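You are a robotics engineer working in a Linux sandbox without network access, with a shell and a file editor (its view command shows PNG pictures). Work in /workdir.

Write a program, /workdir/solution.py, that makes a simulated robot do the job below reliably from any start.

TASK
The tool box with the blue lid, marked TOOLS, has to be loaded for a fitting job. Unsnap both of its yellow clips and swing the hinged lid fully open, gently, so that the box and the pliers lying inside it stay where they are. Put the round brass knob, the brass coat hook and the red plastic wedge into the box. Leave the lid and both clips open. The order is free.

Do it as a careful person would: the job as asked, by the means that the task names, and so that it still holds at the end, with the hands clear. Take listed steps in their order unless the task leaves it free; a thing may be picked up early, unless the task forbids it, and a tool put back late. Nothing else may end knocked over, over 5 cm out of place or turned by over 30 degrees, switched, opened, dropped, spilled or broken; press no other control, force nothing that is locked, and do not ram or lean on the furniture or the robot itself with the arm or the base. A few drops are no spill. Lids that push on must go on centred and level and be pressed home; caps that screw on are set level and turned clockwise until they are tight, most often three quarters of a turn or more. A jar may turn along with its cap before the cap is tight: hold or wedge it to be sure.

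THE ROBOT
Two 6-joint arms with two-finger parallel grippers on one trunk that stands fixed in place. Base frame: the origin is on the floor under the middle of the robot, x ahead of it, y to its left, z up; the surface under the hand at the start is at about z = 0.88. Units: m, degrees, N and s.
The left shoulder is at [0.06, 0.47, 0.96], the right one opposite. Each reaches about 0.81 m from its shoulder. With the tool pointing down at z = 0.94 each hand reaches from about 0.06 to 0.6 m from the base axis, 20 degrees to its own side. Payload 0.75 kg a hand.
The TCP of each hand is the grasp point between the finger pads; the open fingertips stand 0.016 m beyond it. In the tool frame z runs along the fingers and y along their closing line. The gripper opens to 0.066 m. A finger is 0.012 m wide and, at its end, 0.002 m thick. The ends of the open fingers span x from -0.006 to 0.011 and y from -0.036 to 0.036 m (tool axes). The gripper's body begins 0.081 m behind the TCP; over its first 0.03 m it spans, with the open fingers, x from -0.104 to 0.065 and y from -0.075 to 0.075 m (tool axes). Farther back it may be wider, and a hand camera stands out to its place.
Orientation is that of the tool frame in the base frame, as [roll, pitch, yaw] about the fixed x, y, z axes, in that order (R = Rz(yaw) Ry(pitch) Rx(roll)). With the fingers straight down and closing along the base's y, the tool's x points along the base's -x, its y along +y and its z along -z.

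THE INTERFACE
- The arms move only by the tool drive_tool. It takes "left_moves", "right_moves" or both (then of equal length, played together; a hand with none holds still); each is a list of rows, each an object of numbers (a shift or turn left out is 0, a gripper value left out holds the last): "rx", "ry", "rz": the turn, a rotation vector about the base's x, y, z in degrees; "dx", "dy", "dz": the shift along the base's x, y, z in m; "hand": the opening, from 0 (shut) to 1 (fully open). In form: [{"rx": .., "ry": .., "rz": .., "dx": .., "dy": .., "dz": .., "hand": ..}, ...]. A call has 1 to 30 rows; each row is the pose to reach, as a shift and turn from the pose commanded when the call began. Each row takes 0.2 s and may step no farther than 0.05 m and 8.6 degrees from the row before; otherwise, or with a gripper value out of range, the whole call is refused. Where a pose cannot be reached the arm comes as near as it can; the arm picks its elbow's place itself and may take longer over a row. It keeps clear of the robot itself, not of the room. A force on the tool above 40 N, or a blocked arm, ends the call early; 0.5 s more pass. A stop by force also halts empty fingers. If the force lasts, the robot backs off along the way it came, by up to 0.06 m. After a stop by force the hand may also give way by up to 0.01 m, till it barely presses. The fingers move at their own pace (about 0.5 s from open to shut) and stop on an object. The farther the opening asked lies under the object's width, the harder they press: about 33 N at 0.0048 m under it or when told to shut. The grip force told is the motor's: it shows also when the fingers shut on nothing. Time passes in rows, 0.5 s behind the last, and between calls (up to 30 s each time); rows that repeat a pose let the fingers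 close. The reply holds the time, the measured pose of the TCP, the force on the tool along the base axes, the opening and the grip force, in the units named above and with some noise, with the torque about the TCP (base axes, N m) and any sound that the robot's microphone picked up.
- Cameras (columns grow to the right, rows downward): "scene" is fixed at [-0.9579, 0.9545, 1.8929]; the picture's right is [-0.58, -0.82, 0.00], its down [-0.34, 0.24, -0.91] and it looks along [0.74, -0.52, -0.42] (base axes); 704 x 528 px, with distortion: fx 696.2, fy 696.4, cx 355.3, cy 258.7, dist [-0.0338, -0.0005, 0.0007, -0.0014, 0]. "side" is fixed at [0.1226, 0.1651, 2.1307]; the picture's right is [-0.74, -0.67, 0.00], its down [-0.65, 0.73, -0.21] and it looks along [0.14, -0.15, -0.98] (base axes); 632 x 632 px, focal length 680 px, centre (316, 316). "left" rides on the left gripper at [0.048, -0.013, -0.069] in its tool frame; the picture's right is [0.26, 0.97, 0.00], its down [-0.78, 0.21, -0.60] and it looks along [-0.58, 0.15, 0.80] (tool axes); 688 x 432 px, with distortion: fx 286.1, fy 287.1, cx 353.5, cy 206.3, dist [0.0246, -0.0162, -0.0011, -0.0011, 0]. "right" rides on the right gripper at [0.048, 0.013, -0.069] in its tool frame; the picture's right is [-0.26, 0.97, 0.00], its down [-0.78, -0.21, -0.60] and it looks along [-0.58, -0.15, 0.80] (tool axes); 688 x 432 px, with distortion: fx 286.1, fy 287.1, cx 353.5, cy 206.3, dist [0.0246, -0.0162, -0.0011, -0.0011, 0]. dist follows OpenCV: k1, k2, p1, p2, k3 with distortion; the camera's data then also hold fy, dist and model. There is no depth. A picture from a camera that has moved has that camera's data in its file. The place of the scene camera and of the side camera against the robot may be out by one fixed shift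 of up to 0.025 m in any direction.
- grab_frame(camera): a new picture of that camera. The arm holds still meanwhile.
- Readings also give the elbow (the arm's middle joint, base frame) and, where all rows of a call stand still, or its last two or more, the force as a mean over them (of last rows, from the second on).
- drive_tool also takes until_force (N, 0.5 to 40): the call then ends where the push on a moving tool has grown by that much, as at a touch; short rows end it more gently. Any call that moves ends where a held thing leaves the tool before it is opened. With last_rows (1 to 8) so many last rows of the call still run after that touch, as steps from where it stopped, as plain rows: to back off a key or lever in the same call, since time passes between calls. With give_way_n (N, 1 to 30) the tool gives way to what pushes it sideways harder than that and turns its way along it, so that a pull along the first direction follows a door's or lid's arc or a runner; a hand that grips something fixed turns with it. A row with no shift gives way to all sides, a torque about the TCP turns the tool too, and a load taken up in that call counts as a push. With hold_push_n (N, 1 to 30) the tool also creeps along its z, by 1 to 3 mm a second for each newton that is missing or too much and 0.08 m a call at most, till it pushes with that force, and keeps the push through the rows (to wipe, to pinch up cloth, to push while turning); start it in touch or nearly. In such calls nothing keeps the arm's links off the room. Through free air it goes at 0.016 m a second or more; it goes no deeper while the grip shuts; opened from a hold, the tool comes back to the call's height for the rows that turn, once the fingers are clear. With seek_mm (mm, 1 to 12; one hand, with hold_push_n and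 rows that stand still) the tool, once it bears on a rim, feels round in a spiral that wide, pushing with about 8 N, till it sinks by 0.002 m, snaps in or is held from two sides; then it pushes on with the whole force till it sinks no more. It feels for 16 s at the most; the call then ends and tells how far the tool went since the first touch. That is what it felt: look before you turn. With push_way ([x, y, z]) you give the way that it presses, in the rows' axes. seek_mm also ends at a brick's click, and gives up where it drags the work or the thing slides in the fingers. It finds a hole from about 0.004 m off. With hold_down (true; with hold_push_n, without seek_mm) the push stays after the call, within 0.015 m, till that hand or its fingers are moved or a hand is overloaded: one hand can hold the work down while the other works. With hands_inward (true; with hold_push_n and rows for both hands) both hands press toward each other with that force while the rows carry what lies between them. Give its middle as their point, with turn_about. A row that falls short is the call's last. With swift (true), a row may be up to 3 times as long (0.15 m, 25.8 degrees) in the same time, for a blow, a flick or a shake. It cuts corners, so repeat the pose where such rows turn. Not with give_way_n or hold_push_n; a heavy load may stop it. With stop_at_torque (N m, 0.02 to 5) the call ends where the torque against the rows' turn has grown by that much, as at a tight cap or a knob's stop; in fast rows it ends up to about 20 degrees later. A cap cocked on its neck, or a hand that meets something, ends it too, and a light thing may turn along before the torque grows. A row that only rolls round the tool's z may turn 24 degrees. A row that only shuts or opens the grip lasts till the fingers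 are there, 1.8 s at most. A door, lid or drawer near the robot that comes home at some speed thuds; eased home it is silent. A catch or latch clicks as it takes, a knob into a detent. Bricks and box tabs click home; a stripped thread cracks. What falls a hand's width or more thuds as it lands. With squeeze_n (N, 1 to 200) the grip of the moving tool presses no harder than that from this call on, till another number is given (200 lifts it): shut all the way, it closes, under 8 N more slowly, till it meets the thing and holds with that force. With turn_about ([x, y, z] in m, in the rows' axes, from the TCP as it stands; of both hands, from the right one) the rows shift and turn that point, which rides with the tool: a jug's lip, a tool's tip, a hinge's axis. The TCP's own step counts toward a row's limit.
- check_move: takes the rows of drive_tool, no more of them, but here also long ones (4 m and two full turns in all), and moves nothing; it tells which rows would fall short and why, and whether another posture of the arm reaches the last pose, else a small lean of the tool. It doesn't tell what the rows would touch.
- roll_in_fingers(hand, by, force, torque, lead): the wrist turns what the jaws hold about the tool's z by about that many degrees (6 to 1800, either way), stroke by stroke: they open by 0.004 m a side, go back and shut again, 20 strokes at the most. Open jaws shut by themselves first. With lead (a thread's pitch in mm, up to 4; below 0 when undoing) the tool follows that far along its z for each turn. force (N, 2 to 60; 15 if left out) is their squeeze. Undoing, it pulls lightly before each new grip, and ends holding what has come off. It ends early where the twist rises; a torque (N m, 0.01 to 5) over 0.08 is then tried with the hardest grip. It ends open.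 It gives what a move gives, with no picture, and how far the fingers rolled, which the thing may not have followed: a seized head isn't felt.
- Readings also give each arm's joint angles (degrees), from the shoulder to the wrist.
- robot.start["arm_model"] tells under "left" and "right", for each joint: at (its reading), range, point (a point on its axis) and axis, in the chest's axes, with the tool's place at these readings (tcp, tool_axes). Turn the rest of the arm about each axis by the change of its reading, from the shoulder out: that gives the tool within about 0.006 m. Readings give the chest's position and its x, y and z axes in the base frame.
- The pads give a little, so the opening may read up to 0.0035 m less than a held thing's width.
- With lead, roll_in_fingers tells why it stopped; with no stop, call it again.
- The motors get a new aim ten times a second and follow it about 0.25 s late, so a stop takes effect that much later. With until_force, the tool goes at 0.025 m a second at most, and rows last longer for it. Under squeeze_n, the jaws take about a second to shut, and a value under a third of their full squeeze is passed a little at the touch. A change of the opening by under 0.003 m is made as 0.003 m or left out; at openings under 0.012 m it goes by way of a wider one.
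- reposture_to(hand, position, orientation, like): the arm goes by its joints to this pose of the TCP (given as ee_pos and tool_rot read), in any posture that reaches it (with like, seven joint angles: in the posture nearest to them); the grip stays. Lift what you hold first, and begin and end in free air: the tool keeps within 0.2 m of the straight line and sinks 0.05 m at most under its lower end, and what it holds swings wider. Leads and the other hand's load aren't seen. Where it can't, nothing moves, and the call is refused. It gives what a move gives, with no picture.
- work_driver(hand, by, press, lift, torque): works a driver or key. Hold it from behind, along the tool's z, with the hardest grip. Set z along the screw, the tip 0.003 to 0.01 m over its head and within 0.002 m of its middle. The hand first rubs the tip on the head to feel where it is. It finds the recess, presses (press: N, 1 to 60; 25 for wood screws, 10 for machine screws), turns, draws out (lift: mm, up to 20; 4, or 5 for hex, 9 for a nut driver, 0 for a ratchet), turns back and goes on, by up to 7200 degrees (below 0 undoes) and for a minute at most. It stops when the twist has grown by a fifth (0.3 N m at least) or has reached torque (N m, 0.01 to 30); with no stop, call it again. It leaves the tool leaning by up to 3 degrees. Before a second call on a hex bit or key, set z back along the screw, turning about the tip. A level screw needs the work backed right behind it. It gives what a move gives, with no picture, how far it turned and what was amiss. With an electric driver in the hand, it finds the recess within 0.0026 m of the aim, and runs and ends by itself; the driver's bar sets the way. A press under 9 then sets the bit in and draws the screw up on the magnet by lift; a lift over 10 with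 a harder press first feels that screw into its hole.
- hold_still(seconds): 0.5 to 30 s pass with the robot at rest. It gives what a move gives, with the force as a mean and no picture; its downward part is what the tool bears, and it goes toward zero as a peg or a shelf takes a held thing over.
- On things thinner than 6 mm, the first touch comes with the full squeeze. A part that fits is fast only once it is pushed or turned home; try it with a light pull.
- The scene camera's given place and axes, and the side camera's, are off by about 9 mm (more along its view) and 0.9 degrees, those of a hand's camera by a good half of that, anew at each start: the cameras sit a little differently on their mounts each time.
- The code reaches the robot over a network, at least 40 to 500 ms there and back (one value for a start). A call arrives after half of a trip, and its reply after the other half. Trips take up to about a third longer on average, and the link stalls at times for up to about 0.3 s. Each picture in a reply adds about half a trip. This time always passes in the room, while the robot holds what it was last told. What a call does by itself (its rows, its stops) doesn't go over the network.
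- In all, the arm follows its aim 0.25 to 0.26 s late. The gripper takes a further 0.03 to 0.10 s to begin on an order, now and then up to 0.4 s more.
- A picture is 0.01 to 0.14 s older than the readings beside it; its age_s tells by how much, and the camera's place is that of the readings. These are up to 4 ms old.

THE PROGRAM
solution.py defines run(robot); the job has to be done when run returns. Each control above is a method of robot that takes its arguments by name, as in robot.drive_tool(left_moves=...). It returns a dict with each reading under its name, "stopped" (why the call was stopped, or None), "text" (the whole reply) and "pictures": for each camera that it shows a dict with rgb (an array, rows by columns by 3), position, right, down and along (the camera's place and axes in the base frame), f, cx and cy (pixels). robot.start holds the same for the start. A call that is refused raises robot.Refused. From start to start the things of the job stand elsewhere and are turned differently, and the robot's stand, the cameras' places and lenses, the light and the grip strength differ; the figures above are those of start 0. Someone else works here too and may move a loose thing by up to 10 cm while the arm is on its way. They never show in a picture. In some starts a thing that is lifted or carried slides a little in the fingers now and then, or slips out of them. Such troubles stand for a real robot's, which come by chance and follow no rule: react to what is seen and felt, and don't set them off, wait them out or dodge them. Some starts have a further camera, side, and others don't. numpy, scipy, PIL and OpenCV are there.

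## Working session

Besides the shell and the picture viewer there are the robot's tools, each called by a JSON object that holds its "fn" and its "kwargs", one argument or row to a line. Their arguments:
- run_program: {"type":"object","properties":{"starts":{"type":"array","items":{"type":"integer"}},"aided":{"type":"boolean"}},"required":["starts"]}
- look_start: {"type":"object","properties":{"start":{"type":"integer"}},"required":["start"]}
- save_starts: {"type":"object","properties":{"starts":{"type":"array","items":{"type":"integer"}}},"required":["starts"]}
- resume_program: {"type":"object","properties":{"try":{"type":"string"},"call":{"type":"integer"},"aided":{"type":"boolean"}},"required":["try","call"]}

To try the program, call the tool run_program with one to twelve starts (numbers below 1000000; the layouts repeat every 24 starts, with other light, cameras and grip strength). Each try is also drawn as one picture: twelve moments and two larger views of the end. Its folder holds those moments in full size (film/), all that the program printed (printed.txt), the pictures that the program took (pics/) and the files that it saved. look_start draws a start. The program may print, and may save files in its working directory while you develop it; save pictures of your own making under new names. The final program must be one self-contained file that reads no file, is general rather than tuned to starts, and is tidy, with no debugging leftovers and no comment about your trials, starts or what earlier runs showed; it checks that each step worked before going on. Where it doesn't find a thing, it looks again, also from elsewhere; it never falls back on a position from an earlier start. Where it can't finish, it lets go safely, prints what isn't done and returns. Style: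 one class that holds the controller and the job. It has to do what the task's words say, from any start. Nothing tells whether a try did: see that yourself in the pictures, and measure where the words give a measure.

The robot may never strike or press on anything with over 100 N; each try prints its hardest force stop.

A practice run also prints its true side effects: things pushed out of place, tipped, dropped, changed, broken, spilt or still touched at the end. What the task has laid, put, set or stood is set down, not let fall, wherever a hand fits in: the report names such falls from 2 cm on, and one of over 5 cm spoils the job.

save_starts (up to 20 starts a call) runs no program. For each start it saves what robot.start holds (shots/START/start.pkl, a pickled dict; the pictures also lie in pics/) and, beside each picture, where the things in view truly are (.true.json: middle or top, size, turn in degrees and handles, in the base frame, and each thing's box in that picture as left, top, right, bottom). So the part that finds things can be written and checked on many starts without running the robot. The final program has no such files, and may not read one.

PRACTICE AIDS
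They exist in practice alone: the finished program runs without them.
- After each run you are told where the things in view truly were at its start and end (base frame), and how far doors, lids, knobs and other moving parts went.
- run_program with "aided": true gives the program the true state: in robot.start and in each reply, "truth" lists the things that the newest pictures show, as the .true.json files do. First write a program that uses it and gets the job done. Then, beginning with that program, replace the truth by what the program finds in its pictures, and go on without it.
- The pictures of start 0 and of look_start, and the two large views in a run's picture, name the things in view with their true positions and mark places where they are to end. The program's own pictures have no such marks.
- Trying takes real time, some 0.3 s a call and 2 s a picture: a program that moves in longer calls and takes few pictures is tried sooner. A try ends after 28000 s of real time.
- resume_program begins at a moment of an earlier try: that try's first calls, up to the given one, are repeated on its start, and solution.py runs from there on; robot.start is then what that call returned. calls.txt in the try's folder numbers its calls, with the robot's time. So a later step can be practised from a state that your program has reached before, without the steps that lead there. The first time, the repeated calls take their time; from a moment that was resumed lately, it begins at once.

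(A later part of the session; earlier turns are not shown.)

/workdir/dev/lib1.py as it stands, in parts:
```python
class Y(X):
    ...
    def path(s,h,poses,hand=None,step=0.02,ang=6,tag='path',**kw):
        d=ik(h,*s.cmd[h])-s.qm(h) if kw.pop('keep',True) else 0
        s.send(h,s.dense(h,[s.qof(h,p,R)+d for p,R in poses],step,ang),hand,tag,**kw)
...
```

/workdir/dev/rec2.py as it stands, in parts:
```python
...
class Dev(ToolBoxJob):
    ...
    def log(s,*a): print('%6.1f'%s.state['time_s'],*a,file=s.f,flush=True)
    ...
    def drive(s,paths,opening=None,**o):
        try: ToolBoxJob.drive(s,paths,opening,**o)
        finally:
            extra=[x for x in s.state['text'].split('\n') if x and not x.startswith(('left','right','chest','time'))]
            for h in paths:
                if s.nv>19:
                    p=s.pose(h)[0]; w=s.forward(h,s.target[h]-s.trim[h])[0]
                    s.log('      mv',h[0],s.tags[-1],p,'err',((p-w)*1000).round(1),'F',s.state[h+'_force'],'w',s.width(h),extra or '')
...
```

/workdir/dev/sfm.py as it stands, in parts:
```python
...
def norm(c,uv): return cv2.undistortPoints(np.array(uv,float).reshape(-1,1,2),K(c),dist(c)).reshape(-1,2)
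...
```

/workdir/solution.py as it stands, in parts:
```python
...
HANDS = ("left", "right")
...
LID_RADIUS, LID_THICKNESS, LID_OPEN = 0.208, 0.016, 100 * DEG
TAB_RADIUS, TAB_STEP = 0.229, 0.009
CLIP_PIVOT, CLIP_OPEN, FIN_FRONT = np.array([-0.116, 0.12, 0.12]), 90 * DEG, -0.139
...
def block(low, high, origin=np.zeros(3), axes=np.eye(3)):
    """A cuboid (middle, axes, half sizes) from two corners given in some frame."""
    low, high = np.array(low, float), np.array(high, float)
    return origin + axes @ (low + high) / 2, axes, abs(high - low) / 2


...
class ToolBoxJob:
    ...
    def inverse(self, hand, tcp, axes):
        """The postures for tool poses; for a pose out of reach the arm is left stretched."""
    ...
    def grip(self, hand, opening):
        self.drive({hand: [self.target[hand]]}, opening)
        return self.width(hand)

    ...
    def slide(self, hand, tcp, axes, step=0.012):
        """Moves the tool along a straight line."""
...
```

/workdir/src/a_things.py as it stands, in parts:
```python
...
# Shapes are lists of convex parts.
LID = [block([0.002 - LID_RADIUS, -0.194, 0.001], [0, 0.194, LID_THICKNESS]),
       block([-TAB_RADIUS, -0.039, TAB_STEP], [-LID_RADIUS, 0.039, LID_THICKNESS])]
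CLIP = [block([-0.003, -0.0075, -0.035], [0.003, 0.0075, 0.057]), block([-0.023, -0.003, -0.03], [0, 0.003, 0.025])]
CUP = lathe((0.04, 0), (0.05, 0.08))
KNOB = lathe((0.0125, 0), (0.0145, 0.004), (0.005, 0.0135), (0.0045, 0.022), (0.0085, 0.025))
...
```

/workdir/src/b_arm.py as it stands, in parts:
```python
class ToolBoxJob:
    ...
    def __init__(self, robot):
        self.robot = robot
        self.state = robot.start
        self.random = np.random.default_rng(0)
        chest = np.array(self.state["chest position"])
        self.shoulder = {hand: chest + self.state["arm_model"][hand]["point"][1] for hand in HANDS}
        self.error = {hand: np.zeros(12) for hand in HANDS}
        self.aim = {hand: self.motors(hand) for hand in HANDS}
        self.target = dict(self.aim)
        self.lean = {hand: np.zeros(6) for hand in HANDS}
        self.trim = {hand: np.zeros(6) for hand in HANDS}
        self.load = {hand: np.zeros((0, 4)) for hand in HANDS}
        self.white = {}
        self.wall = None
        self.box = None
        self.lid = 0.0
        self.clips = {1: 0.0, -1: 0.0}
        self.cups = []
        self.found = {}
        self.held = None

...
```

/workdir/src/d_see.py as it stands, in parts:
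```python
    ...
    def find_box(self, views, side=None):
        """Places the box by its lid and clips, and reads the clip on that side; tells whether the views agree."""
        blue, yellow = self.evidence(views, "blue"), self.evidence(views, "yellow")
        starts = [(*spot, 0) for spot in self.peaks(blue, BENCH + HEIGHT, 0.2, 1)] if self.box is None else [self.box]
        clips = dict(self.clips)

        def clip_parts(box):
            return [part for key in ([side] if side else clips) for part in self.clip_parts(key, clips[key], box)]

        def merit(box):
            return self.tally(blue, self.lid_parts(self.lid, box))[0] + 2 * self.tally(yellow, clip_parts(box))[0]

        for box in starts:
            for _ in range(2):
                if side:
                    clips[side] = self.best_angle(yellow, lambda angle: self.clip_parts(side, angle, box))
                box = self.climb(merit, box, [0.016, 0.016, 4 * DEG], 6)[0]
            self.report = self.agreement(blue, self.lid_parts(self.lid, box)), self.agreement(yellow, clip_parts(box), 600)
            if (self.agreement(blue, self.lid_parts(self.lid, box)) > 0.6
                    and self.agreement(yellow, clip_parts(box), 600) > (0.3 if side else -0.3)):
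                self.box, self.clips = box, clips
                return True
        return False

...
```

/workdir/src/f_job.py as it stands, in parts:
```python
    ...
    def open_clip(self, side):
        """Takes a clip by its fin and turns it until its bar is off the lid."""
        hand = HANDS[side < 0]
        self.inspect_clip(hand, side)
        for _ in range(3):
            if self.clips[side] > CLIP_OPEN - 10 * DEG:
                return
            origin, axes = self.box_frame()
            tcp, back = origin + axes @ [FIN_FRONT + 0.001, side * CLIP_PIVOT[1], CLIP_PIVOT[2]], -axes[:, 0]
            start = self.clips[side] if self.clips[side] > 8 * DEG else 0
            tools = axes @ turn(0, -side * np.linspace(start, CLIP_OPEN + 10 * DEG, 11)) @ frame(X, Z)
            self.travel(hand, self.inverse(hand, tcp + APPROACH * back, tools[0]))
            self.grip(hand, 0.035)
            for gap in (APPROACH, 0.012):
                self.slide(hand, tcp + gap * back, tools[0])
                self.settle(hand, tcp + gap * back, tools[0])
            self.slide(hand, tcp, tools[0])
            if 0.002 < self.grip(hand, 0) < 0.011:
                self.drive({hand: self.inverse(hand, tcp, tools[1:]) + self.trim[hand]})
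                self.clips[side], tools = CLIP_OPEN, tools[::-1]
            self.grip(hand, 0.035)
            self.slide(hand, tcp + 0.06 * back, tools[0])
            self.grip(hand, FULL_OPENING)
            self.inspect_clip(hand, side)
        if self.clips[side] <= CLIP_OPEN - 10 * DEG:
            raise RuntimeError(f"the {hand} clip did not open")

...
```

```bash
cd /workdir; python3 - <<'E'
import re
def sub(f,a,b):
    t=open(f).read(); assert t.count(a)==1,(f,a,t.count(a)); open(f,'w').write(t.replace(a,b))
open('dev/ed.py','w').write('''def sub(f,a,b):
    f='/workdir/src/'+f if '/' not in f else f
    t=open(f).read(); assert t.count(a)==1,(f,a,t.count(a)); open(f,'w').write(t.replace(a,b))
''')
sub('src/a_things.py','''LID = [block([0.002 - LID_RADIUS, -0.194, 0.001], [0, 0.194, LID_THICKNESS]),
       block([-TAB_RADIUS, -0.039, TAB_STEP], [-LID_RADIUS, 0.039, LID_THICKNESS])]
CLIP = [block([-0.003, -0.0075, -0.035], [0.003, 0.0075, 0.057]), block([-0.023, -0.003, -0.03], [0, 0.003, 0.025])]
''','''LID = [block([-0.201, -0.197, 0.003], [-0.004, 0.197, 0.015]), block([-0.225, -0.039, 0.01], [-0.201, 0.039, 0.015])]
CLIP = [block([-0.001, -0.006, -0.034], [0.008, 0.006, 0.056]), block([-0.017, -0.002, -0.03], [0, 0.002, 0.023]),
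        block([0, -0.006, 0.05], [0.016, 0.006, 0.055])]
''')
sub('src/f_job.py','[FIN_FRONT + 0.001, side','[FIN_FRONT - 0.004, side')
sub('src/f_job.py','''            self.slide(hand, tcp, tools[0])
            if 0.002 < self.grip(hand, 0) < 0.011:
                self.drive({hand: self.inverse(hand, tcp, tools[1:]) + self.trim[hand]})
                self.clips[side], tools = CLIP_OPEN, tools[::-1]
            self.grip(hand, 0.035)
''','''            for _ in range(3):
                self.slide(hand, tcp, tools[0])
                width = self.grip(hand, 0)
                if 0.002 < width < 0.011:
                    self.drive({hand: self.inverse(hand, tcp, tools[1:]) + self.trim[hand]})
                    self.clips[side], tools = CLIP_OPEN, tools[::-1]
                    break
                self.grip(hand, 0.035)
                tcp = tcp + 0.006 * (back if width > 0.01 else -back)
            self.grip(hand, 0.035)
''')
E
cat src/*.py dev/rec2.py > solution.py
```

```text
(no output)
```

{"fn": "run_program", "kwargs": {
  "starts": [1,4],
  "aided": true
}}

```text
start 1: the program ran to its end; ended at 117 s after 69 calls; force stops 0; side effects: none; picture: runs/013_start1/film.png
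truly, at the start (base frame, m): tool box left latch middle [0.291, 0.061, 1.006], turned to 0.0 degrees (shut 0.0, open 90.0); tool box right latch middle [0.291, -0.179, 1.006], turned to 0.0 degrees (shut 0.0, open 90.0); tool box lid middle [0.408, -0.059, 1.048], turned to -0.0 degrees (shut 0.0, open 100.0); cabinet knob middle [0.382, -0.343, 0.892], turned -174.0 degrees; tool box middle [0.41, -0.059, 0.96], turned -90.0 degrees; coat hook middle [0.308, 0.238, 0.887], turned -34.0 degrees; levelling wedge middle [0.373, -0.516, 0.887], turned 119.0 degrees; screw cup middle [0.37, 0.501, 0.92], turned -90.0 degrees; parts cup middle [0.37, -0.66, 0.92], turned -90.0 degrees; tiny wire connector drawer middle [0.667, 0.474, 1.202], slid to 0.0 (shut 0.0, open 0.111); tiny metric fluted dowel drawer middle [0.667, 0.474, 1.1], slid to 0.0 (shut 0.0, open 0.111); large angle bracket drawer middle [0.667, -0.482, 1.1], slid to 0.0 (shut 0.0, open 0.111); large metric shelf pin middle [0.618, -0.475, 0.959], turned 95.0 degrees; small wire connector drawer middle [0.667, 0.378, 1.202], slid to 0.0 (shut 0.0, open 0.111); small angle bracket drawer middle [0.667, -0.386, 1.1], slid to 0.0 (shut 0.0, open 0.111); small metric fluted dowel drawer middle [0.667, 0.378, 1.1], slid to 0.0 (shut 0.0, open 0.111)
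truly, at the end (base frame, m): tool box left latch middle [0.291, 0.067, 1.0], turned to 90.0 degrees (shut 0.0, open 90.0); tool box right latch middle [0.292, -0.186, 1.0], turned to 90.0 degrees (shut 0.0, open 90.0); tool box lid middle [0.409, -0.059, 1.048], turned to -0.0 degrees (shut 0.0, open 100.0); cabinet knob middle [0.382, -0.343, 0.892], turned -174.0 degrees; tool box middle [0.41, -0.059, 0.96], turned -90.0 degrees; coat hook middle [0.308, 0.238, 0.887], turned -34.0 degrees; levelling wedge middle [0.373, -0.516, 0.887], turned 119.0 degrees; screw cup middle [0.37, 0.501, 0.92], turned -90.0 degrees; tiny wire connector drawer middle [0.667, 0.474, 1.202], slid to 0.0 (shut 0.0, open 0.111); tiny metric fluted dowel drawer middle [0.667, 0.474, 1.1], slid to 0.0 (shut 0.0, open 0.111); small wire connector drawer middle [0.667, 0.378, 1.202], slid to 0.0 (shut 0.0, open 0.111); tiny door bumper drawer middle [0.667, 0.474, 1.268], slid to 0.0 (shut 0.0, open 0.111); small metric fluted dowel drawer middle [0.667, 0.378, 1.1], slid to 0.0 (shut 0.0, open 0.111); tiny loose tenon drawer middle [0.667, 0.474, 1.034], slid to 0.0 (shut 0.0, open 0.111); small door bumper drawer middle [0.667, 0.378, 1.268], slid to -0.0 (shut 0.0, open 0.111); small loose tenon drawer middle [0.667, 0.378, 1.034], slid to -0.0 (shut 0.0, open 0.111)
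truly, parts that move: tool box left latch turns from 0 (shut) to 90 (open) degrees: 0 at the start, 0 to 90 on the way, 90 at the end; tool box right latch turns from 0 (shut) to 90 (open) degrees: 0 at the start, 0 to 90 on the way, 90 at the end; tool box lid turns from 0 (shut) to 100 (open) degrees: -0 at the start, -0 to -0 on the way, -0 at the end; tiny wire connector drawer slides from 0 (shut) to 111 (open) mm: 0 at the start, 0 to 0 on the way, 0 at the end; tiny metric fluted dowel drawer slides from 0 (shut) to 111 (open) mm: 0 at the start, 0 to 0 on the way, 0 at the end; large angle bracket drawer slides from 0 (shut) to 111 (open) mm: 0 at the start, 0 to 0 on the way, 0 at the end; small wire connector drawer slides from 0 (shut) to 111 (open) mm: 0 at the start, 0 to 0 on the way, 0 at the end; small angle bracket drawer slides from 0 (shut) to 111 (open) mm: 0 at the start, 0 to 0 on the way, 0 at the end
Traceback (most recent call last):
  File "solution.py", line 1120, in run
    try: s.run()
         ~~~~~^^
  File "solution.py", line 1062, in run
    self.open_lid()
    ~~~~~~~~~~~~~^^
  File "solution.py", line 1108, in g
    try: r=f(s,*a,**k)
           ~^^^^^^^^^^
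  File "solution.py", line 915, in open_lid
    hand = HANDS[self.box[1] < 0]
           ~~~~~^^^^^^^^^^^^^^^^^
TypeError: tuple indices must be integers or slices, not numpy.bool

t 116.8 views 27 box [ 0.409 -0.065 -0.024] [-1, -6, -1] ang [89, 89, 0] [90.0, 90.0, -0.0] wedg 0 [ 0.368 -0.521] [-5, -5, -179] coat 0 [0.313 0.236] [5, -2, 0] knob 0 [ 0.378 -0.347] [-4, -4, 175]

start 4: the program ran to its end; ended at 112 s after 75 calls; force stops 0; side effects: none; picture: runs/013_start4/film.png
truly, at the start (base frame, m): tool box left latch middle [0.291, 0.193, 1.006], turned to 0.0 degrees (shut 0.0, open 90.0); tool box right latch middle [0.291, -0.047, 1.006], turned to 0.0 degrees (shut 0.0, open 90.0); tool box lid middle [0.408, 0.073, 1.048], turned to -0.0 degrees (shut 0.0, open 100.0); cabinet knob middle [0.358, -0.26, 0.892], turned 35.0 degrees; tool box middle [0.41, 0.073, 0.96], turned -90.0 degrees; coat hook middle [0.331, 0.36, 0.887], turned -178.0 degrees; levelling wedge middle [0.443, -0.337, 0.887], turned 179.0 degrees; parts cup middle [0.37, -0.56, 0.92], turned -90.0 degrees; screw cup middle [0.37, 0.633, 0.92], turned -90.0 degrees; large angle bracket middle [0.635, -0.365, 1.102], turned 9.0 degrees; large angle bracket middle [0.633, -0.401, 1.102], turned -172.0 degrees; small wire connector drawer middle [0.667, 0.478, 1.202], slid to 0.0 (shut 0.0, open 0.111); small metric fluted dowel drawer middle [0.667, 0.478, 1.1], slid to 0.0 (shut 0.0, open 0.111); small metric wire connector drawer middle [0.667, -0.478, 1.1], slid to 0.0 (shut 0.0, open 0.111); medium wire connector drawer middle [0.667, 0.382, 1.202], slid to 0.0 (shut 0.0, open 0.111); medium metric fluted dowel drawer middle [0.667, 0.382, 1.1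], slid to -0.0 (shut 0.0, open 0.111)
truly, at the end (base frame, m): tool box left latch middle [0.291, 0.198, 1.0], turned to 90.0 degrees (shut 0.0, open 90.0); tool box right latch middle [0.291, -0.054, 1.0], turned to 90.0 degrees (shut 0.0, open 90.0); tool box lid middle [0.408, 0.073, 1.048], turned to -0.0 degrees (shut 0.0, open 100.0); cabinet knob middle [0.358, -0.26, 0.892], turned 35.0 degrees; tool box middle [0.41, 0.073, 0.96], turned -90.0 degrees; coat hook middle [0.331, 0.36, 0.887], turned -178.0 degrees; levelling wedge middle [0.443, -0.337, 0.887], turned 179.0 degrees; screw cup middle [0.37, 0.633, 0.92], turned -90.0 degrees; small wire connector drawer middle [0.667, 0.478, 1.202], slid to 0.0 (shut 0.0, open 0.111); small metric fluted dowel drawer middle [0.667, 0.478, 1.1], slid to 0.0 (shut 0.0, open 0.111); medium wire connector drawer middle [0.667, 0.382, 1.202], slid to 0.0 (shut 0.0, open 0.111); medium metric fluted dowel drawer middle [0.667, 0.382, 1.1], slid to -0.0 (shut 0.0, open 0.111); small door bumper drawer middle [0.667, 0.478, 1.268], slid to -0.0 (shut 0.0, open 0.111); tiny wire connector drawer middle [0.667, 0.574, 1.202], slid to 0.0 (shut 0.0, open 0.111); tiny metric fluted dowel drawer middle [0.667, 0.574, 1.1], slid to 0.0 (shut 0.0, open 0.111); small loose tenon drawer middle [0.667, 0.478, 1.034], slid to -0.0 (shut 0.0, open 0.111)
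truly, parts that move: tool box left latch turns from 0 (shut) to 90 (open) degrees: 0 at the start, 0 to 90 on the way, 90 at the end; tool box right latch turns from 0 (shut) to 90 (open) degrees: 0 at the start, 0 to 90 on the way, 90 at the end; tool box lid turns from 0 (shut) to 100 (open) degrees: -0 at the start, -0 to -0 on the way, -0 at the end; small wire connector drawer slides from 0 (shut) to 111 (open) mm: 0 at the start, 0 to 0 on the way, 0 at the end; small metric fluted dowel drawer slides from 0 (shut) to 111 (open) mm: 0 at the start, 0 to 0 on the way, 0 at the end; small metric wire connector drawer slides from 0 (shut) to 111 (open) mm: 0 at the start, 0 to 0 on the way, 0 at the end; medium wire connector drawer slides from 0 (shut) to 111 (open) mm: 0 at the start, 0 to 0 on the way, 0 at the end; medium metric fluted dowel drawer slides from 0 (shut) to 111 (open) mm: -0 at the start, -0 to -0 on the way, -0 at the end
Traceback (most recent call last):
  File "solution.py", line 1120, in run
    try: s.run()
         ~~~~~^^
  File "solution.py", line 1062, in run
    self.open_lid()
    ~~~~~~~~~~~~~^^
  File "solution.py", line 1108, in g
    try: r=f(s,*a,**k)
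           ~^^^^^^^^^^
  File "solution.py", line 915, in open_lid
    hand = HANDS[self.box[1] < 0]
           ~~~~~^^^^^^^^^^^^^^^^^
TypeError: tuple indices must be integers or slices, not numpy.bool

t 112.2 views 30 box [0.405 0.074 0.004] [-5, 1, 0] ang [90, 89, 0] [90.0, 90.0, -0.0] wedg 0 [ 0.446 -0.334] [3, 3, 1] knob 0 [ 0.359 -0.258] [1, 2, -57] coat 0 [0.332 0.359] [1, -1, 0]
```

```bash
cd /workdir; python3 - <<'E'
import sys; sys.path.insert(0,'dev'); from ed import sub
sub('f_job.py','hand = HANDS[self.box[1] < 0]','hand = "left" if self.box[1] > 0 else "right"')
sub('f_job.py','hand = HANDS[side < 0]','hand = "left" if side > 0 else "right"')
sub('b_arm.py','''        self.box = None
''','''        self.box = None
        self.sightings = []
''')
sub('d_see.py','''                self.box, self.clips = box, clips
''','''                self.box, self.clips = box, clips
                self.sightings = [box] + [old for old in self.sightings if np.linalg.norm((old - box)[:2]) < 0.015]
''')
sub('f_job.py','''        hand = "left" if self.box[1] > 0 else "right"
''','''        self.box = np.mean(self.sightings, axis=0)
        hand = "left" if self.box[1] > 0 else "right"
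''')
E
cat src/*.py dev/rec2.py > solution.py
```

```text
(no output)
```

{"fn": "run_program", "kwargs": {
  "starts": [1,4],
  "aided": true
}}

```text
start 1: the program ran to its end; ended at 287 s after 161 calls; force stops 0; side effects: none; picture: runs/014_start1/film.png
truly, at the start (base frame, m): tool box left latch middle [0.291, 0.061, 1.006], turned to 0.0 degrees (shut 0.0, open 90.0); tool box right latch middle [0.291, -0.179, 1.006], turned to 0.0 degrees (shut 0.0, open 90.0); tool box lid middle [0.408, -0.059, 1.048], turned to -0.0 degrees (shut 0.0, open 100.0); cabinet knob middle [0.382, -0.343, 0.892], turned -174.0 degrees; tool box middle [0.41, -0.059, 0.96], turned -90.0 degrees; coat hook middle [0.308, 0.238, 0.887], turned -34.0 degrees; levelling wedge middle [0.373, -0.516, 0.887], turned 119.0 degrees; screw cup middle [0.37, 0.501, 0.92], turned -90.0 degrees; parts cup middle [0.37, -0.66, 0.92], turned -90.0 degrees; tiny wire connector drawer middle [0.667, 0.474, 1.202], slid to 0.0 (shut 0.0, open 0.111); tiny metric fluted dowel drawer middle [0.667, 0.474, 1.1], slid to 0.0 (shut 0.0, open 0.111); large angle bracket drawer middle [0.667, -0.482, 1.1], slid to 0.0 (shut 0.0, open 0.111); large metric shelf pin middle [0.618, -0.475, 0.959], turned 95.0 degrees; small wire connector drawer middle [0.667, 0.378, 1.202], slid to 0.0 (shut 0.0, open 0.111); small angle bracket drawer middle [0.667, -0.386, 1.1], slid to 0.0 (shut 0.0, open 0.111); small metric fluted dowel drawer middle [0.667, 0.378, 1.1], slid to 0.0 (shut 0.0, open 0.111)
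truly, at the end (base frame, m): tool box left latch middle [0.291, 0.066, 1.0], turned to 90.0 degrees (shut 0.0, open 90.0); tool box right latch middle [0.292, -0.186, 1.0], turned to 90.0 degrees (shut 0.0, open 90.0); tool box lid middle [0.54, -0.059, 1.143], turned to 99.5 degrees (shut 0.0, open 100.0); cabinet knob middle [0.397, 0.092, 0.897], turned -154.0 degrees; tool box middle [0.41, -0.06, 0.96], turned -90.0 degrees; coat hook middle [0.455, 0.077, 0.892], turned 57.0 degrees; levelling wedge middle [0.377, -0.184, 0.899], turned 44.0 degrees; pliers middle [0.403, -0.061, 0.893], turned -90.0 degrees; screw cup middle [0.37, 0.501, 0.92], turned -90.0 degrees; parts cup middle [0.37, -0.66, 0.92], turned -90.0 degrees; large angle bracket drawer middle [0.667, -0.482, 1.1], slid to 0.0 (shut 0.0, open 0.111); large metric shelf pin middle [0.618, -0.475, 0.959], turned 95.0 degrees; tiny wire connector drawer middle [0.667, 0.474, 1.202], slid to 0.0 (shut 0.0, open 0.111); small angle bracket drawer middle [0.667, -0.386, 1.1], slid to 0.0 (shut 0.0, open 0.111); tiny metric fluted dowel drawer middle [0.667, 0.474, 1.1], slid to 0.0 (shut 0.0, open 0.111); large metric wall anchor drawer middle [0.667, -0.482, 1.034], slid to -0.0 (shut 0.0, open 0.111)
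truly, parts that move: tool box left latch turns from 0 (shut) to 90 (open) degrees: 0 at the start, 0 to 90 on the way, 90 at the end; tool box right latch turns from 0 (shut) to 90 (open) degrees: 0 at the start, 0 to 90 on the way, 90 at the end; tool box lid turns from 0 (shut) to 100 (open) degrees: -0 at the start, -0 to 99.5 on the way, 99.5 at the end; tiny wire connector drawer slides from 0 (shut) to 111 (open) mm: 0 at the start, 0 to 0 on the way, 0 at the end; tiny metric fluted dowel drawer slides from 0 (shut) to 111 (open) mm: 0 at the start, 0 to 0 on the way, 0 at the end; large angle bracket drawer slides from 0 (shut) to 111 (open) mm: 0 at the start, 0 to 0 on the way, 0 at the end; small wire connector drawer slides from 0 (shut) to 111 (open) mm: 0 at the start, 0 to 0 on the way, 0 at the end; small angle bracket drawer slides from 0 (shut) to 111 (open) mm: 0 at the start, 0 to 0 on the way, 0 at the end
t 287.1 views 43 box [ 0.407 -0.064 -0.007] [-3, -4, 0] ang [89, 90, 98] [90.0, 90.0, 99.5] plie 0 [ 0.411 -0.064] [8, -3, 0] coat 0 [0.453 0.071] [-2, -6, 2] wedg 0 [ 0.375 -0.187] [-2, -3, 0] knob 0 [0.399 0.087] [2, -5, 162]

start 4: the program ran to its end; ended at 281 s after 172 calls; force stops 0; side effects: none; picture: runs/014_start4/film.png
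truly, at the start (base frame, m): tool box left latch middle [0.291, 0.193, 1.006], turned to 0.0 degrees (shut 0.0, open 90.0); tool box right latch middle [0.291, -0.047, 1.006], turned to 0.0 degrees (shut 0.0, open 90.0); tool box lid middle [0.408, 0.073, 1.048], turned to -0.0 degrees (shut 0.0, open 100.0); cabinet knob middle [0.358, -0.26, 0.892], turned 35.0 degrees; tool box middle [0.41, 0.073, 0.96], turned -90.0 degrees; coat hook middle [0.331, 0.36, 0.887], turned -178.0 degrees; levelling wedge middle [0.443, -0.337, 0.887], turned 179.0 degrees; parts cup middle [0.37, -0.56, 0.92], turned -90.0 degrees; screw cup middle [0.37, 0.633, 0.92], turned -90.0 degrees; large angle bracket middle [0.635, -0.365, 1.102], turned 9.0 degrees; large angle bracket middle [0.633, -0.401, 1.102], turned -172.0 degrees; small wire connector drawer middle [0.667, 0.478, 1.202], slid to 0.0 (shut 0.0, open 0.111); small metric fluted dowel drawer middle [0.667, 0.478, 1.1], slid to 0.0 (shut 0.0, open 0.111); small metric wire connector drawer middle [0.667, -0.478, 1.1], slid to 0.0 (shut 0.0, open 0.111); medium wire connector drawer middle [0.667, 0.382, 1.202], slid to 0.0 (shut 0.0, open 0.111); medium metric fluted dowel drawer middle [0.667, 0.382, 1.1], slid to -0.0 (shut 0.0, open 0.111)
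truly, at the end (base frame, m): tool box left latch middle [0.291, 0.198, 1.0], turned to 90.0 degrees (shut 0.0, open 90.0); tool box right latch middle [0.291, -0.054, 1.0], turned to 90.0 degrees (shut 0.0, open 90.0); tool box lid middle [0.536, 0.073, 1.144], turned to 97.7 degrees (shut 0.0, open 100.0); cabinet knob middle [0.473, 0.058, 0.897], turned -33.0 degrees; tool box middle [0.41, 0.072, 0.96], turned -90.0 degrees; coat hook middle [0.378, -0.065, 0.892], turned 57.0 degrees; levelling wedge middle [0.458, -0.039, 0.892], turned 74.0 degrees; parts cup middle [0.37, -0.56, 0.92], turned -90.0 degrees; screw cup middle [0.37, 0.633, 0.92], turned -90.0 degrees; large angle bracket middle [0.635, -0.365, 1.102], turned 9.0 degrees; large angle bracket middle [0.633, -0.401, 1.102], turned -172.0 degrees; small wire connector drawer middle [0.667, 0.478, 1.202], slid to 0.0 (shut 0.0, open 0.111); small metric fluted dowel drawer middle [0.667, 0.478, 1.1], slid to 0.0 (shut 0.0, open 0.111); small metric wire connector drawer middle [0.667, -0.478, 1.1], slid to 0.0 (shut 0.0, open 0.111); medium wire connector drawer middle [0.667, 0.382, 1.202], slid to 0.0 (shut 0.0, open 0.111); medium metric fluted dowel drawer middle [0.667, 0.382, 1.1], slid to -0.0 (shut 0.0, open 0.111)
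truly, parts that move: tool box left latch turns from 0 (shut) to 90 (open) degrees: 0 at the start, 0 to 90 on the way, 90 at the end; tool box right latch turns from 0 (shut) to 90 (open) degrees: 0 at the start, 0 to 90 on the way, 90 at the end; tool box lid turns from 0 (shut) to 100 (open) degrees: -0 at the start, -0 to 97.7 on the way, 97.7 at the end; small wire connector drawer slides from 0 (shut) to 111 (open) mm: 0 at the start, 0 to 0 on the way, 0 at the end; small metric fluted dowel drawer slides from 0 (shut) to 111 (open) mm: 0 at the start, 0 to 0 on the way, 0 at the end; small metric wire connector drawer slides from 0 (shut) to 111 (open) mm: 0 at the start, 0 to 0 on the way, 0 at the end; medium wire connector drawer slides from 0 (shut) to 111 (open) mm: 0 at the start, 0 to 0 on the way, 0 at the end; medium metric fluted dowel drawer slides from 0 (shut) to 111 (open) mm: -0 at the start, -0 to -0 on the way, -0 at the end
t 280.6 views 46 box [0.406 0.075 0.006] [-4, 3, 0] ang [90, 89, 98] [90.0, 90.0, 97.7] plie 0 [0.412 0.074] [10, 3, 3] wedg 0 [ 0.459 -0.037] [1, 2, 0] knob 0 [0.473 0.062] [0, 4, 31] coat 0 [ 0.375 -0.062] [-3, 3, 4]
```

View /workdir/runs/014_start1/film.png

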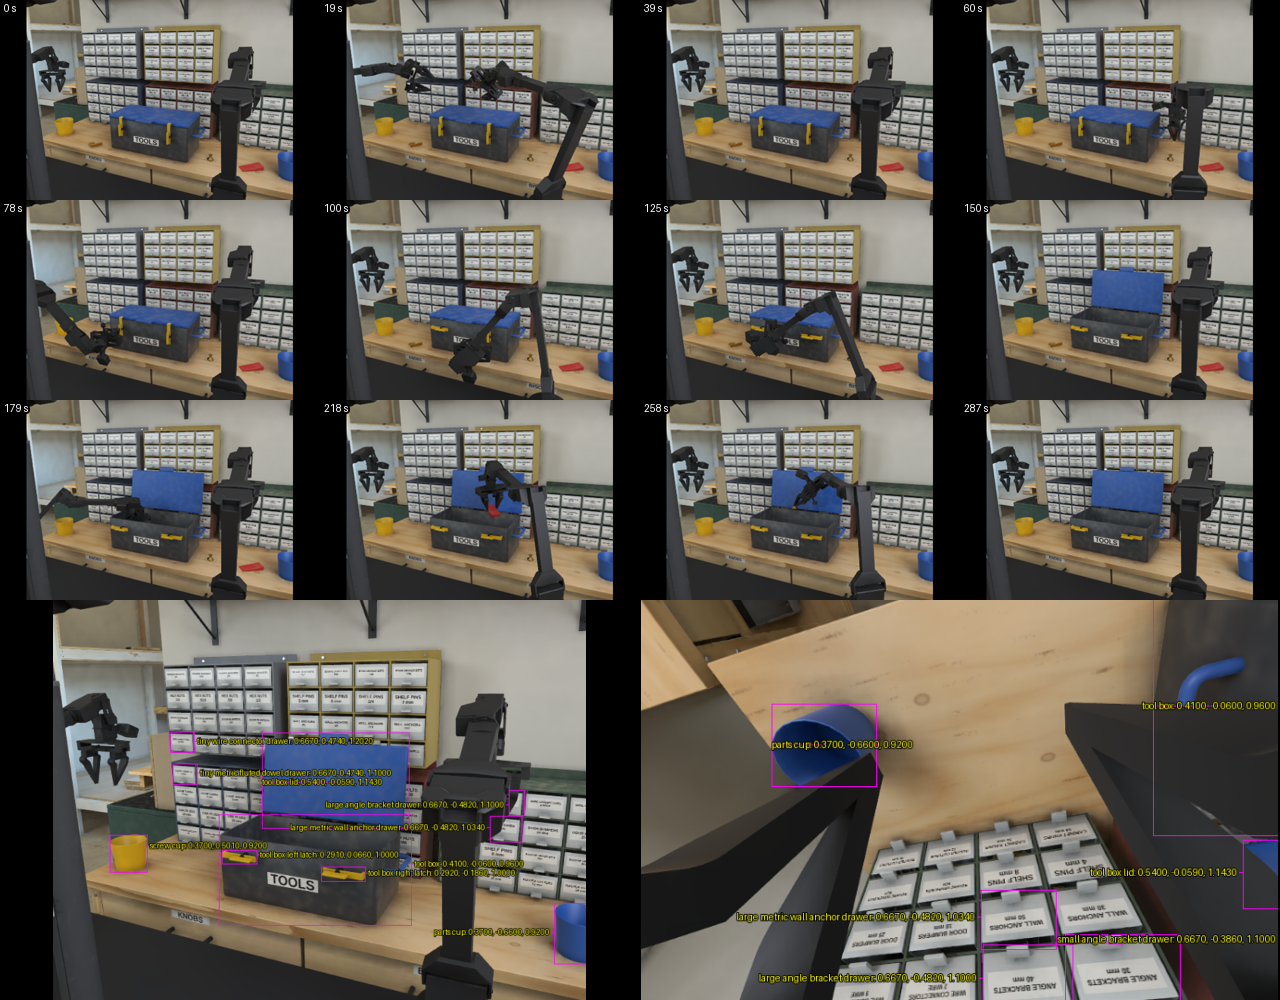

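```bash
cd /workdir; cat > dev/lg.py <<'E'
import sys,re
f=open(sys.argv[1]+'/log.txt').read().split('\n'); t0=float(sys.argv[2]) if len(sys.argv)>2 else 0; t1=float(sys.argv[3]) if len(sys.argv)>3 else 1e9
mv=len(sys.argv)>4
for l in f:
    m=re.match(r'\s*([\d.]+) +(.*)',l)
    if not m or not t0<=float(m[1])<=t1: continue
    s=m[2]
    if s.startswith(('view','calibrate')) or (s.startswith('mv') and not mv): continue
    n=re.search(r"\['(....)",s)
    if ' box [' in s:
        head,rest=s.split(' box [',1)
        if n and n[1] in('wedg','coat','knob','plie'):
            k=re.search(n[1]+r' \d \[.*?\] (\[.*?\])?',rest); s=head+' '+(k[0] if k else '')
        else: s=head+' ['+re.split(' (?:wedg|coat|knob|plie)',rest)[0]
    print(m[1],re.sub(r' +',' ',s).replace('array','').replace('[ ','['))
E
python3 dev/lg.py runs/014_start1 116 220 1
```

```text
118.3 mv r inspect_clip [0.1568 -0.1666 1.1271] err [-1.5 2.4 -0.6] F [0.2, 1.1, -7.3] w 0.066 
118.3 find_box [-1] True ((0.9721719581956302), (0.8358295567784844)) 
118.3 inspect_clip ['right', -1] [0.407 -0.064 -0.009] [-3, -4, 0] ang [89, 90, 0] [90.0, 90.0, -0.0]
118.3 open_clip [-1] [0.407 -0.064 -0.009] [-3, -4, 0] ang [89, 90, 0] [90.0, 90.0, -0.0]
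122.0 mv r open_lid [0.2322 -0.0643 1.0205] err [-1.1 -1.3 1.5] F [-1.8, 0.4, 4.4] w 0.066 
123.1 mv r open_lid [0.2323 -0.0637 1.0194] err [-1.1 -0.7 0.4] F [0.7, -1.9, 4.2] w 0.03 
124.0 mv r open_lid [0.2323 -0.0638 1.0193] err [-1. -0.8 0.3] F [0.3, -2.0, 4.5] w 0.03 
125.4 mv r open_lid [0.2772 -0.065 1.0187] err [-1.1 -1.7 -0.3] F [-2.5, -6.3, 0.4] w 0.03 
126.3 mv r open_lid [0.2793 -0.062 1.021 ] err [1. 1.3 2. ] F [-1.9, -14.7, 3.5] w 0.03 
127.1 mv r open_lid [0.2791 -0.0629 1.0186] err [0.8 0.4 -0.4] F [0.6, 3.0, 5.0] w 0.03 
134.7 mv r open_lid [0.4931 -0.0638 1.2452] err [-1.7 1. -1.3] F [-11.6, -16.9, -7.9] w 0.03 
137.2 mv r open_lid [0.5278 -0.0644 1.2435] err [-0.5 0.7 -0.6] F [-15.0, -18.4, -9.1] w 0.03 
139.0 mv r open_lid [0.4714 -0.0582 1.2398] err [3.1 6.5 -9.3] F [8.5, 15.5, 3.0] w 0.03 
140.1 mv r open_lid [0.4704 -0.0591 1.2394] err [2.1 5.6 -9.6] F [11.2, 19.9, 5.3] w 0.066 
142.4 mv r inspect_lid [0.2176 -0.0694 1.1941] err [0.1 4.2 -4.2] F [-0.2, 20.2, 6.6] w 0.066 
142.4 inspect_lid ['right'] [0.407 -0.064 -0.007] [-3, -4, 0] ang [89, 90, 98] [90.0, 90.0, 99.5]
142.4 open_lid [] [0.407 -0.064 -0.007] [-3, -4, 0] ang [89, 90, 98] [90.0, 90.0, 99.5]
146.0 mv r locate [0.4016 -0.074 1.0156] err [0.9 0.1 3.7] F [0.4, 2.3, 4.0] w 0.066 
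146.0 recognise ['pliers'] 0 ('pliers', 0, (0.89), (0.9)) 
146.0 locate ['pliers'] plie 0 [0.411 -0.064] [8, -3, 0]
150.1 mv r locate [0.302 -0.4674 1.1574] err [1.1 2.4 1.4] F [11.9, 1.4, 10.9] w 0.066 
152.7 mv l locate [0.3054 0.2454 0.9971] err [0.3 1.4 0.8] F [1.9, 0.5, 5.5] w 0.0656 
152.7 recognise ['coat hook'] 0 ('coat hook', 0, (0.85), (1.0)) 
152.7 locate ['coat hook'] coat 0 [0.313 0.236] [5, -2, 0]
152.7 landing ['coat hook'] price 0.71 left hold 0.17 tilt 25 w 0.045 (([0.038 , 0.1237]), ([-120., -5., 10., 19.])) 2.5s
160.9 mv l take [0.2835 0.2528 0.938 ] err [-1.1 0.7 0.2] F [8.9, -8.4, 0.0] w 0.0656 
161.8 mv l take [0.2834 0.2529 0.9378] err [-1.2 0.8 -0. ] F [7.9, -8.2, 0.3] w 0.0656 
161.8 track ['left', 'coat hook'] True ('coat hook', 0, (0.92), (1.0)) [0.407 -0.064 -0.007] [-3, -4, 0] ang [89, 90, 98] [90.0, 90.0, 99.5]
163.3 mv l take [0.2897 0.2462 0.9158] err [-2.8 0.7 2.4] F [0.2, -0.9, 6.5] w 0.0656 
164.4 mv l take [0.293 0.2463 0.9119] err [0.5 0.8 -1.5] F [0.0, -2.7, 6.7] w 0.0656 
165.2 mv l take [0.2924 0.2458 0.912 ] err [-0.1 0.3 -1.3] F [-1.6, 3.8, -6.4] w 0.0656 
165.2 track ['left', 'coat hook'] True ('coat hook', 0, (0.95), (1.0)) [0.407 -0.064 -0.007] [-3, -4, 0] ang [89, 90, 98] [90.0, 90.0, 99.5]
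167.0 mv l take [0.2995 0.2408 0.8986] err [0.3 -0.1 1.5] F [-3.1, 0.7, 5.0] w 0.0656 
168.5 mv l take [0.3009 0.2409 0.8984] err [1.7 0.1 1.4] F [-0.7, 0.8, 5.5] w 0.0456 
168.5 take ['coat hook'] coat 0 [0.312 0.236] [4, -2, 0]
170.2 mv l put_in [0.2845 0.2503 0.9385] err [1.1 -1.2 0.7] F [2.4, -0.3, -9.4] w 0.0456 
175.0 mv l put_in [0.38 0.0163 1.1036] err [-1.3 -1. 1.7] F [-6.5, 14.8, -7.7] w 0.045 
177.9 mv l put_in [0.4269 0.0495 0.9486] err [-2.6 0.7 -10.9] F [17.7, -28.4, 2.4] w 0.045 
179.4 mv l put_in [0.4383 0.0567 0.9191] err [-2.5 0.6 -7.1] F [8.8, -13.4, 2.8] w 0.045 
180.2 mv l put_in [0.4429 0.0551 0.9237] err [2.1 -1. -2.6] F [1.2, 1.0, -8.6] w 0.045 
181.1 mv l put_in [0.4398 0.0568 0.9235] err [-0.9 0.7 -2.7] F [17.6, -24.6, -0.5] w 0.045 
182.0 mv l put_in [0.4401 0.0568 0.9265] err [-0.7 0.7 0.3] F [0.8, 0.4, -8.2] w 0.045 
184.0 mv l put_in [0.4452 0.0606 0.9162] err [-0.4 1.4 4.3] F [6.4, -11.8, 3.3] w 0.045 
185.3 mv l put_in [0.4453 0.0607 0.916 ] err [-0.3 1.5 4.1] F [1.4, -2.2, 0.3] w 0.057 
189.2 mv l put_in [0.3797 0.0182 1.1053] err [-1.6 1. 3.4] F [13.7, -26.9, 12.0] w 0.057 
190.2 mv l put_in [0.3796 0.0181 1.106 ] err [-1.7 0.9 4. ] F [-1.4, 1.8, -7.3] w 0.066 
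190.2 track ['left', 'coat hook'] True ('coat hook', 0, (0.8), (0.74)) [0.407 -0.064 -0.007] [-3, -4, 0] ang [89, 90, 98] [90.0, 90.0, 99.5]
190.2 put_in ['coat hook'] True coat 0 [0.453 0.071] [-2, -6, 2]
190.2 stow ['coat hook'] coat 0 [0.453 0.071] [-2, -6, 2]
194.6 mv l locate [0.3026 0.47 1.1577] err [-2.1 1.8 7.2] F [9.5, -0.5, 6.8] w 0.066 
196.5 mv r locate [0.3572 -0.5251 0.997 ] err [-0.9 0.6 3.9] F [1.0, 0.6, 5.5] w 0.066 
196.5 recognise ['wedge'] 0 ('wedge', 0, (0.93), (1.0)) 
196.5 locate ['wedge'] wedg 0 [0.369 -0.522] [-4, -6, -179]
196.5 landing ['wedge'] price 0.58 right hold 0.11 tilt 15 w 0.042 (([-0.0252, -0.1195]), ([-313., -3., -1., 20.])) 3.6s
204.6 mv r take [0.3538 -0.4984 0.941 ] err [-1.3 0.5 0.1] F [13.4, 0.5, 0.6] w 0.066 
205.5 mv r take [0.3537 -0.4983 0.9409] err [-1.4 0.6 -0. ] F [13.3, 0.5, 1.0] w 0.066 
206.3 mv r take [0.3553 -0.499 0.9416] err [0.1 -0.2 0.6] F [13.7, 0.3, 1.7] w 0.066 
206.3 track ['right', 'wedge'] True ('wedge', 0, (0.94), (0.5)) [0.407 -0.064 -0.007] [-3, -4, 0] ang [89, 90, 98] [90.0, 90.0, 99.5]
208.0 mv r take [0.36 -0.508 0.9181] err [0.2 -0.6 3.2] F [1.1, 1.1, 7.1] w 0.066 
208.9 mv r take [0.3597 -0.5071 0.9135] err [-0.1 0.2 -1.4] F [-1.4, -1.2, 5.5] w 0.066 
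208.9 track ['right', 'wedge'] True ('wedge', 0, (0.93), (0.5)) [0.407 -0.064 -0.007] [-3, -4, 0] ang [89, 90, 98] [90.0, 90.0, 99.5]
210.6 mv r take [0.3627 -0.5137 0.8967] err [-0.4 0. -0.8] F [1.0, 1.6, 7.5] w 0.066 
212.2 mv r take [0.3625 -0.5139 0.8963] err [-0.6 -0.1 -1.2] F [-1.7, 1.3, 5.1] w 0.0415 
212.2 take ['wedge'] wedg 0 [0.371 -0.526] [-2, -10, -177]
213.8 mv r put_in [0.3574 -0.5021 0.9375] err [0.5 1.8 -3.5] F [1.2, -1.6, -10.5] w 0.0414 
218.1 mv r put_in [0.4049 -0.1528 1.0985] err [0.6 -0.8 -0. ] F [-13.7, -14.3, -12.4] w 0.0414 
```

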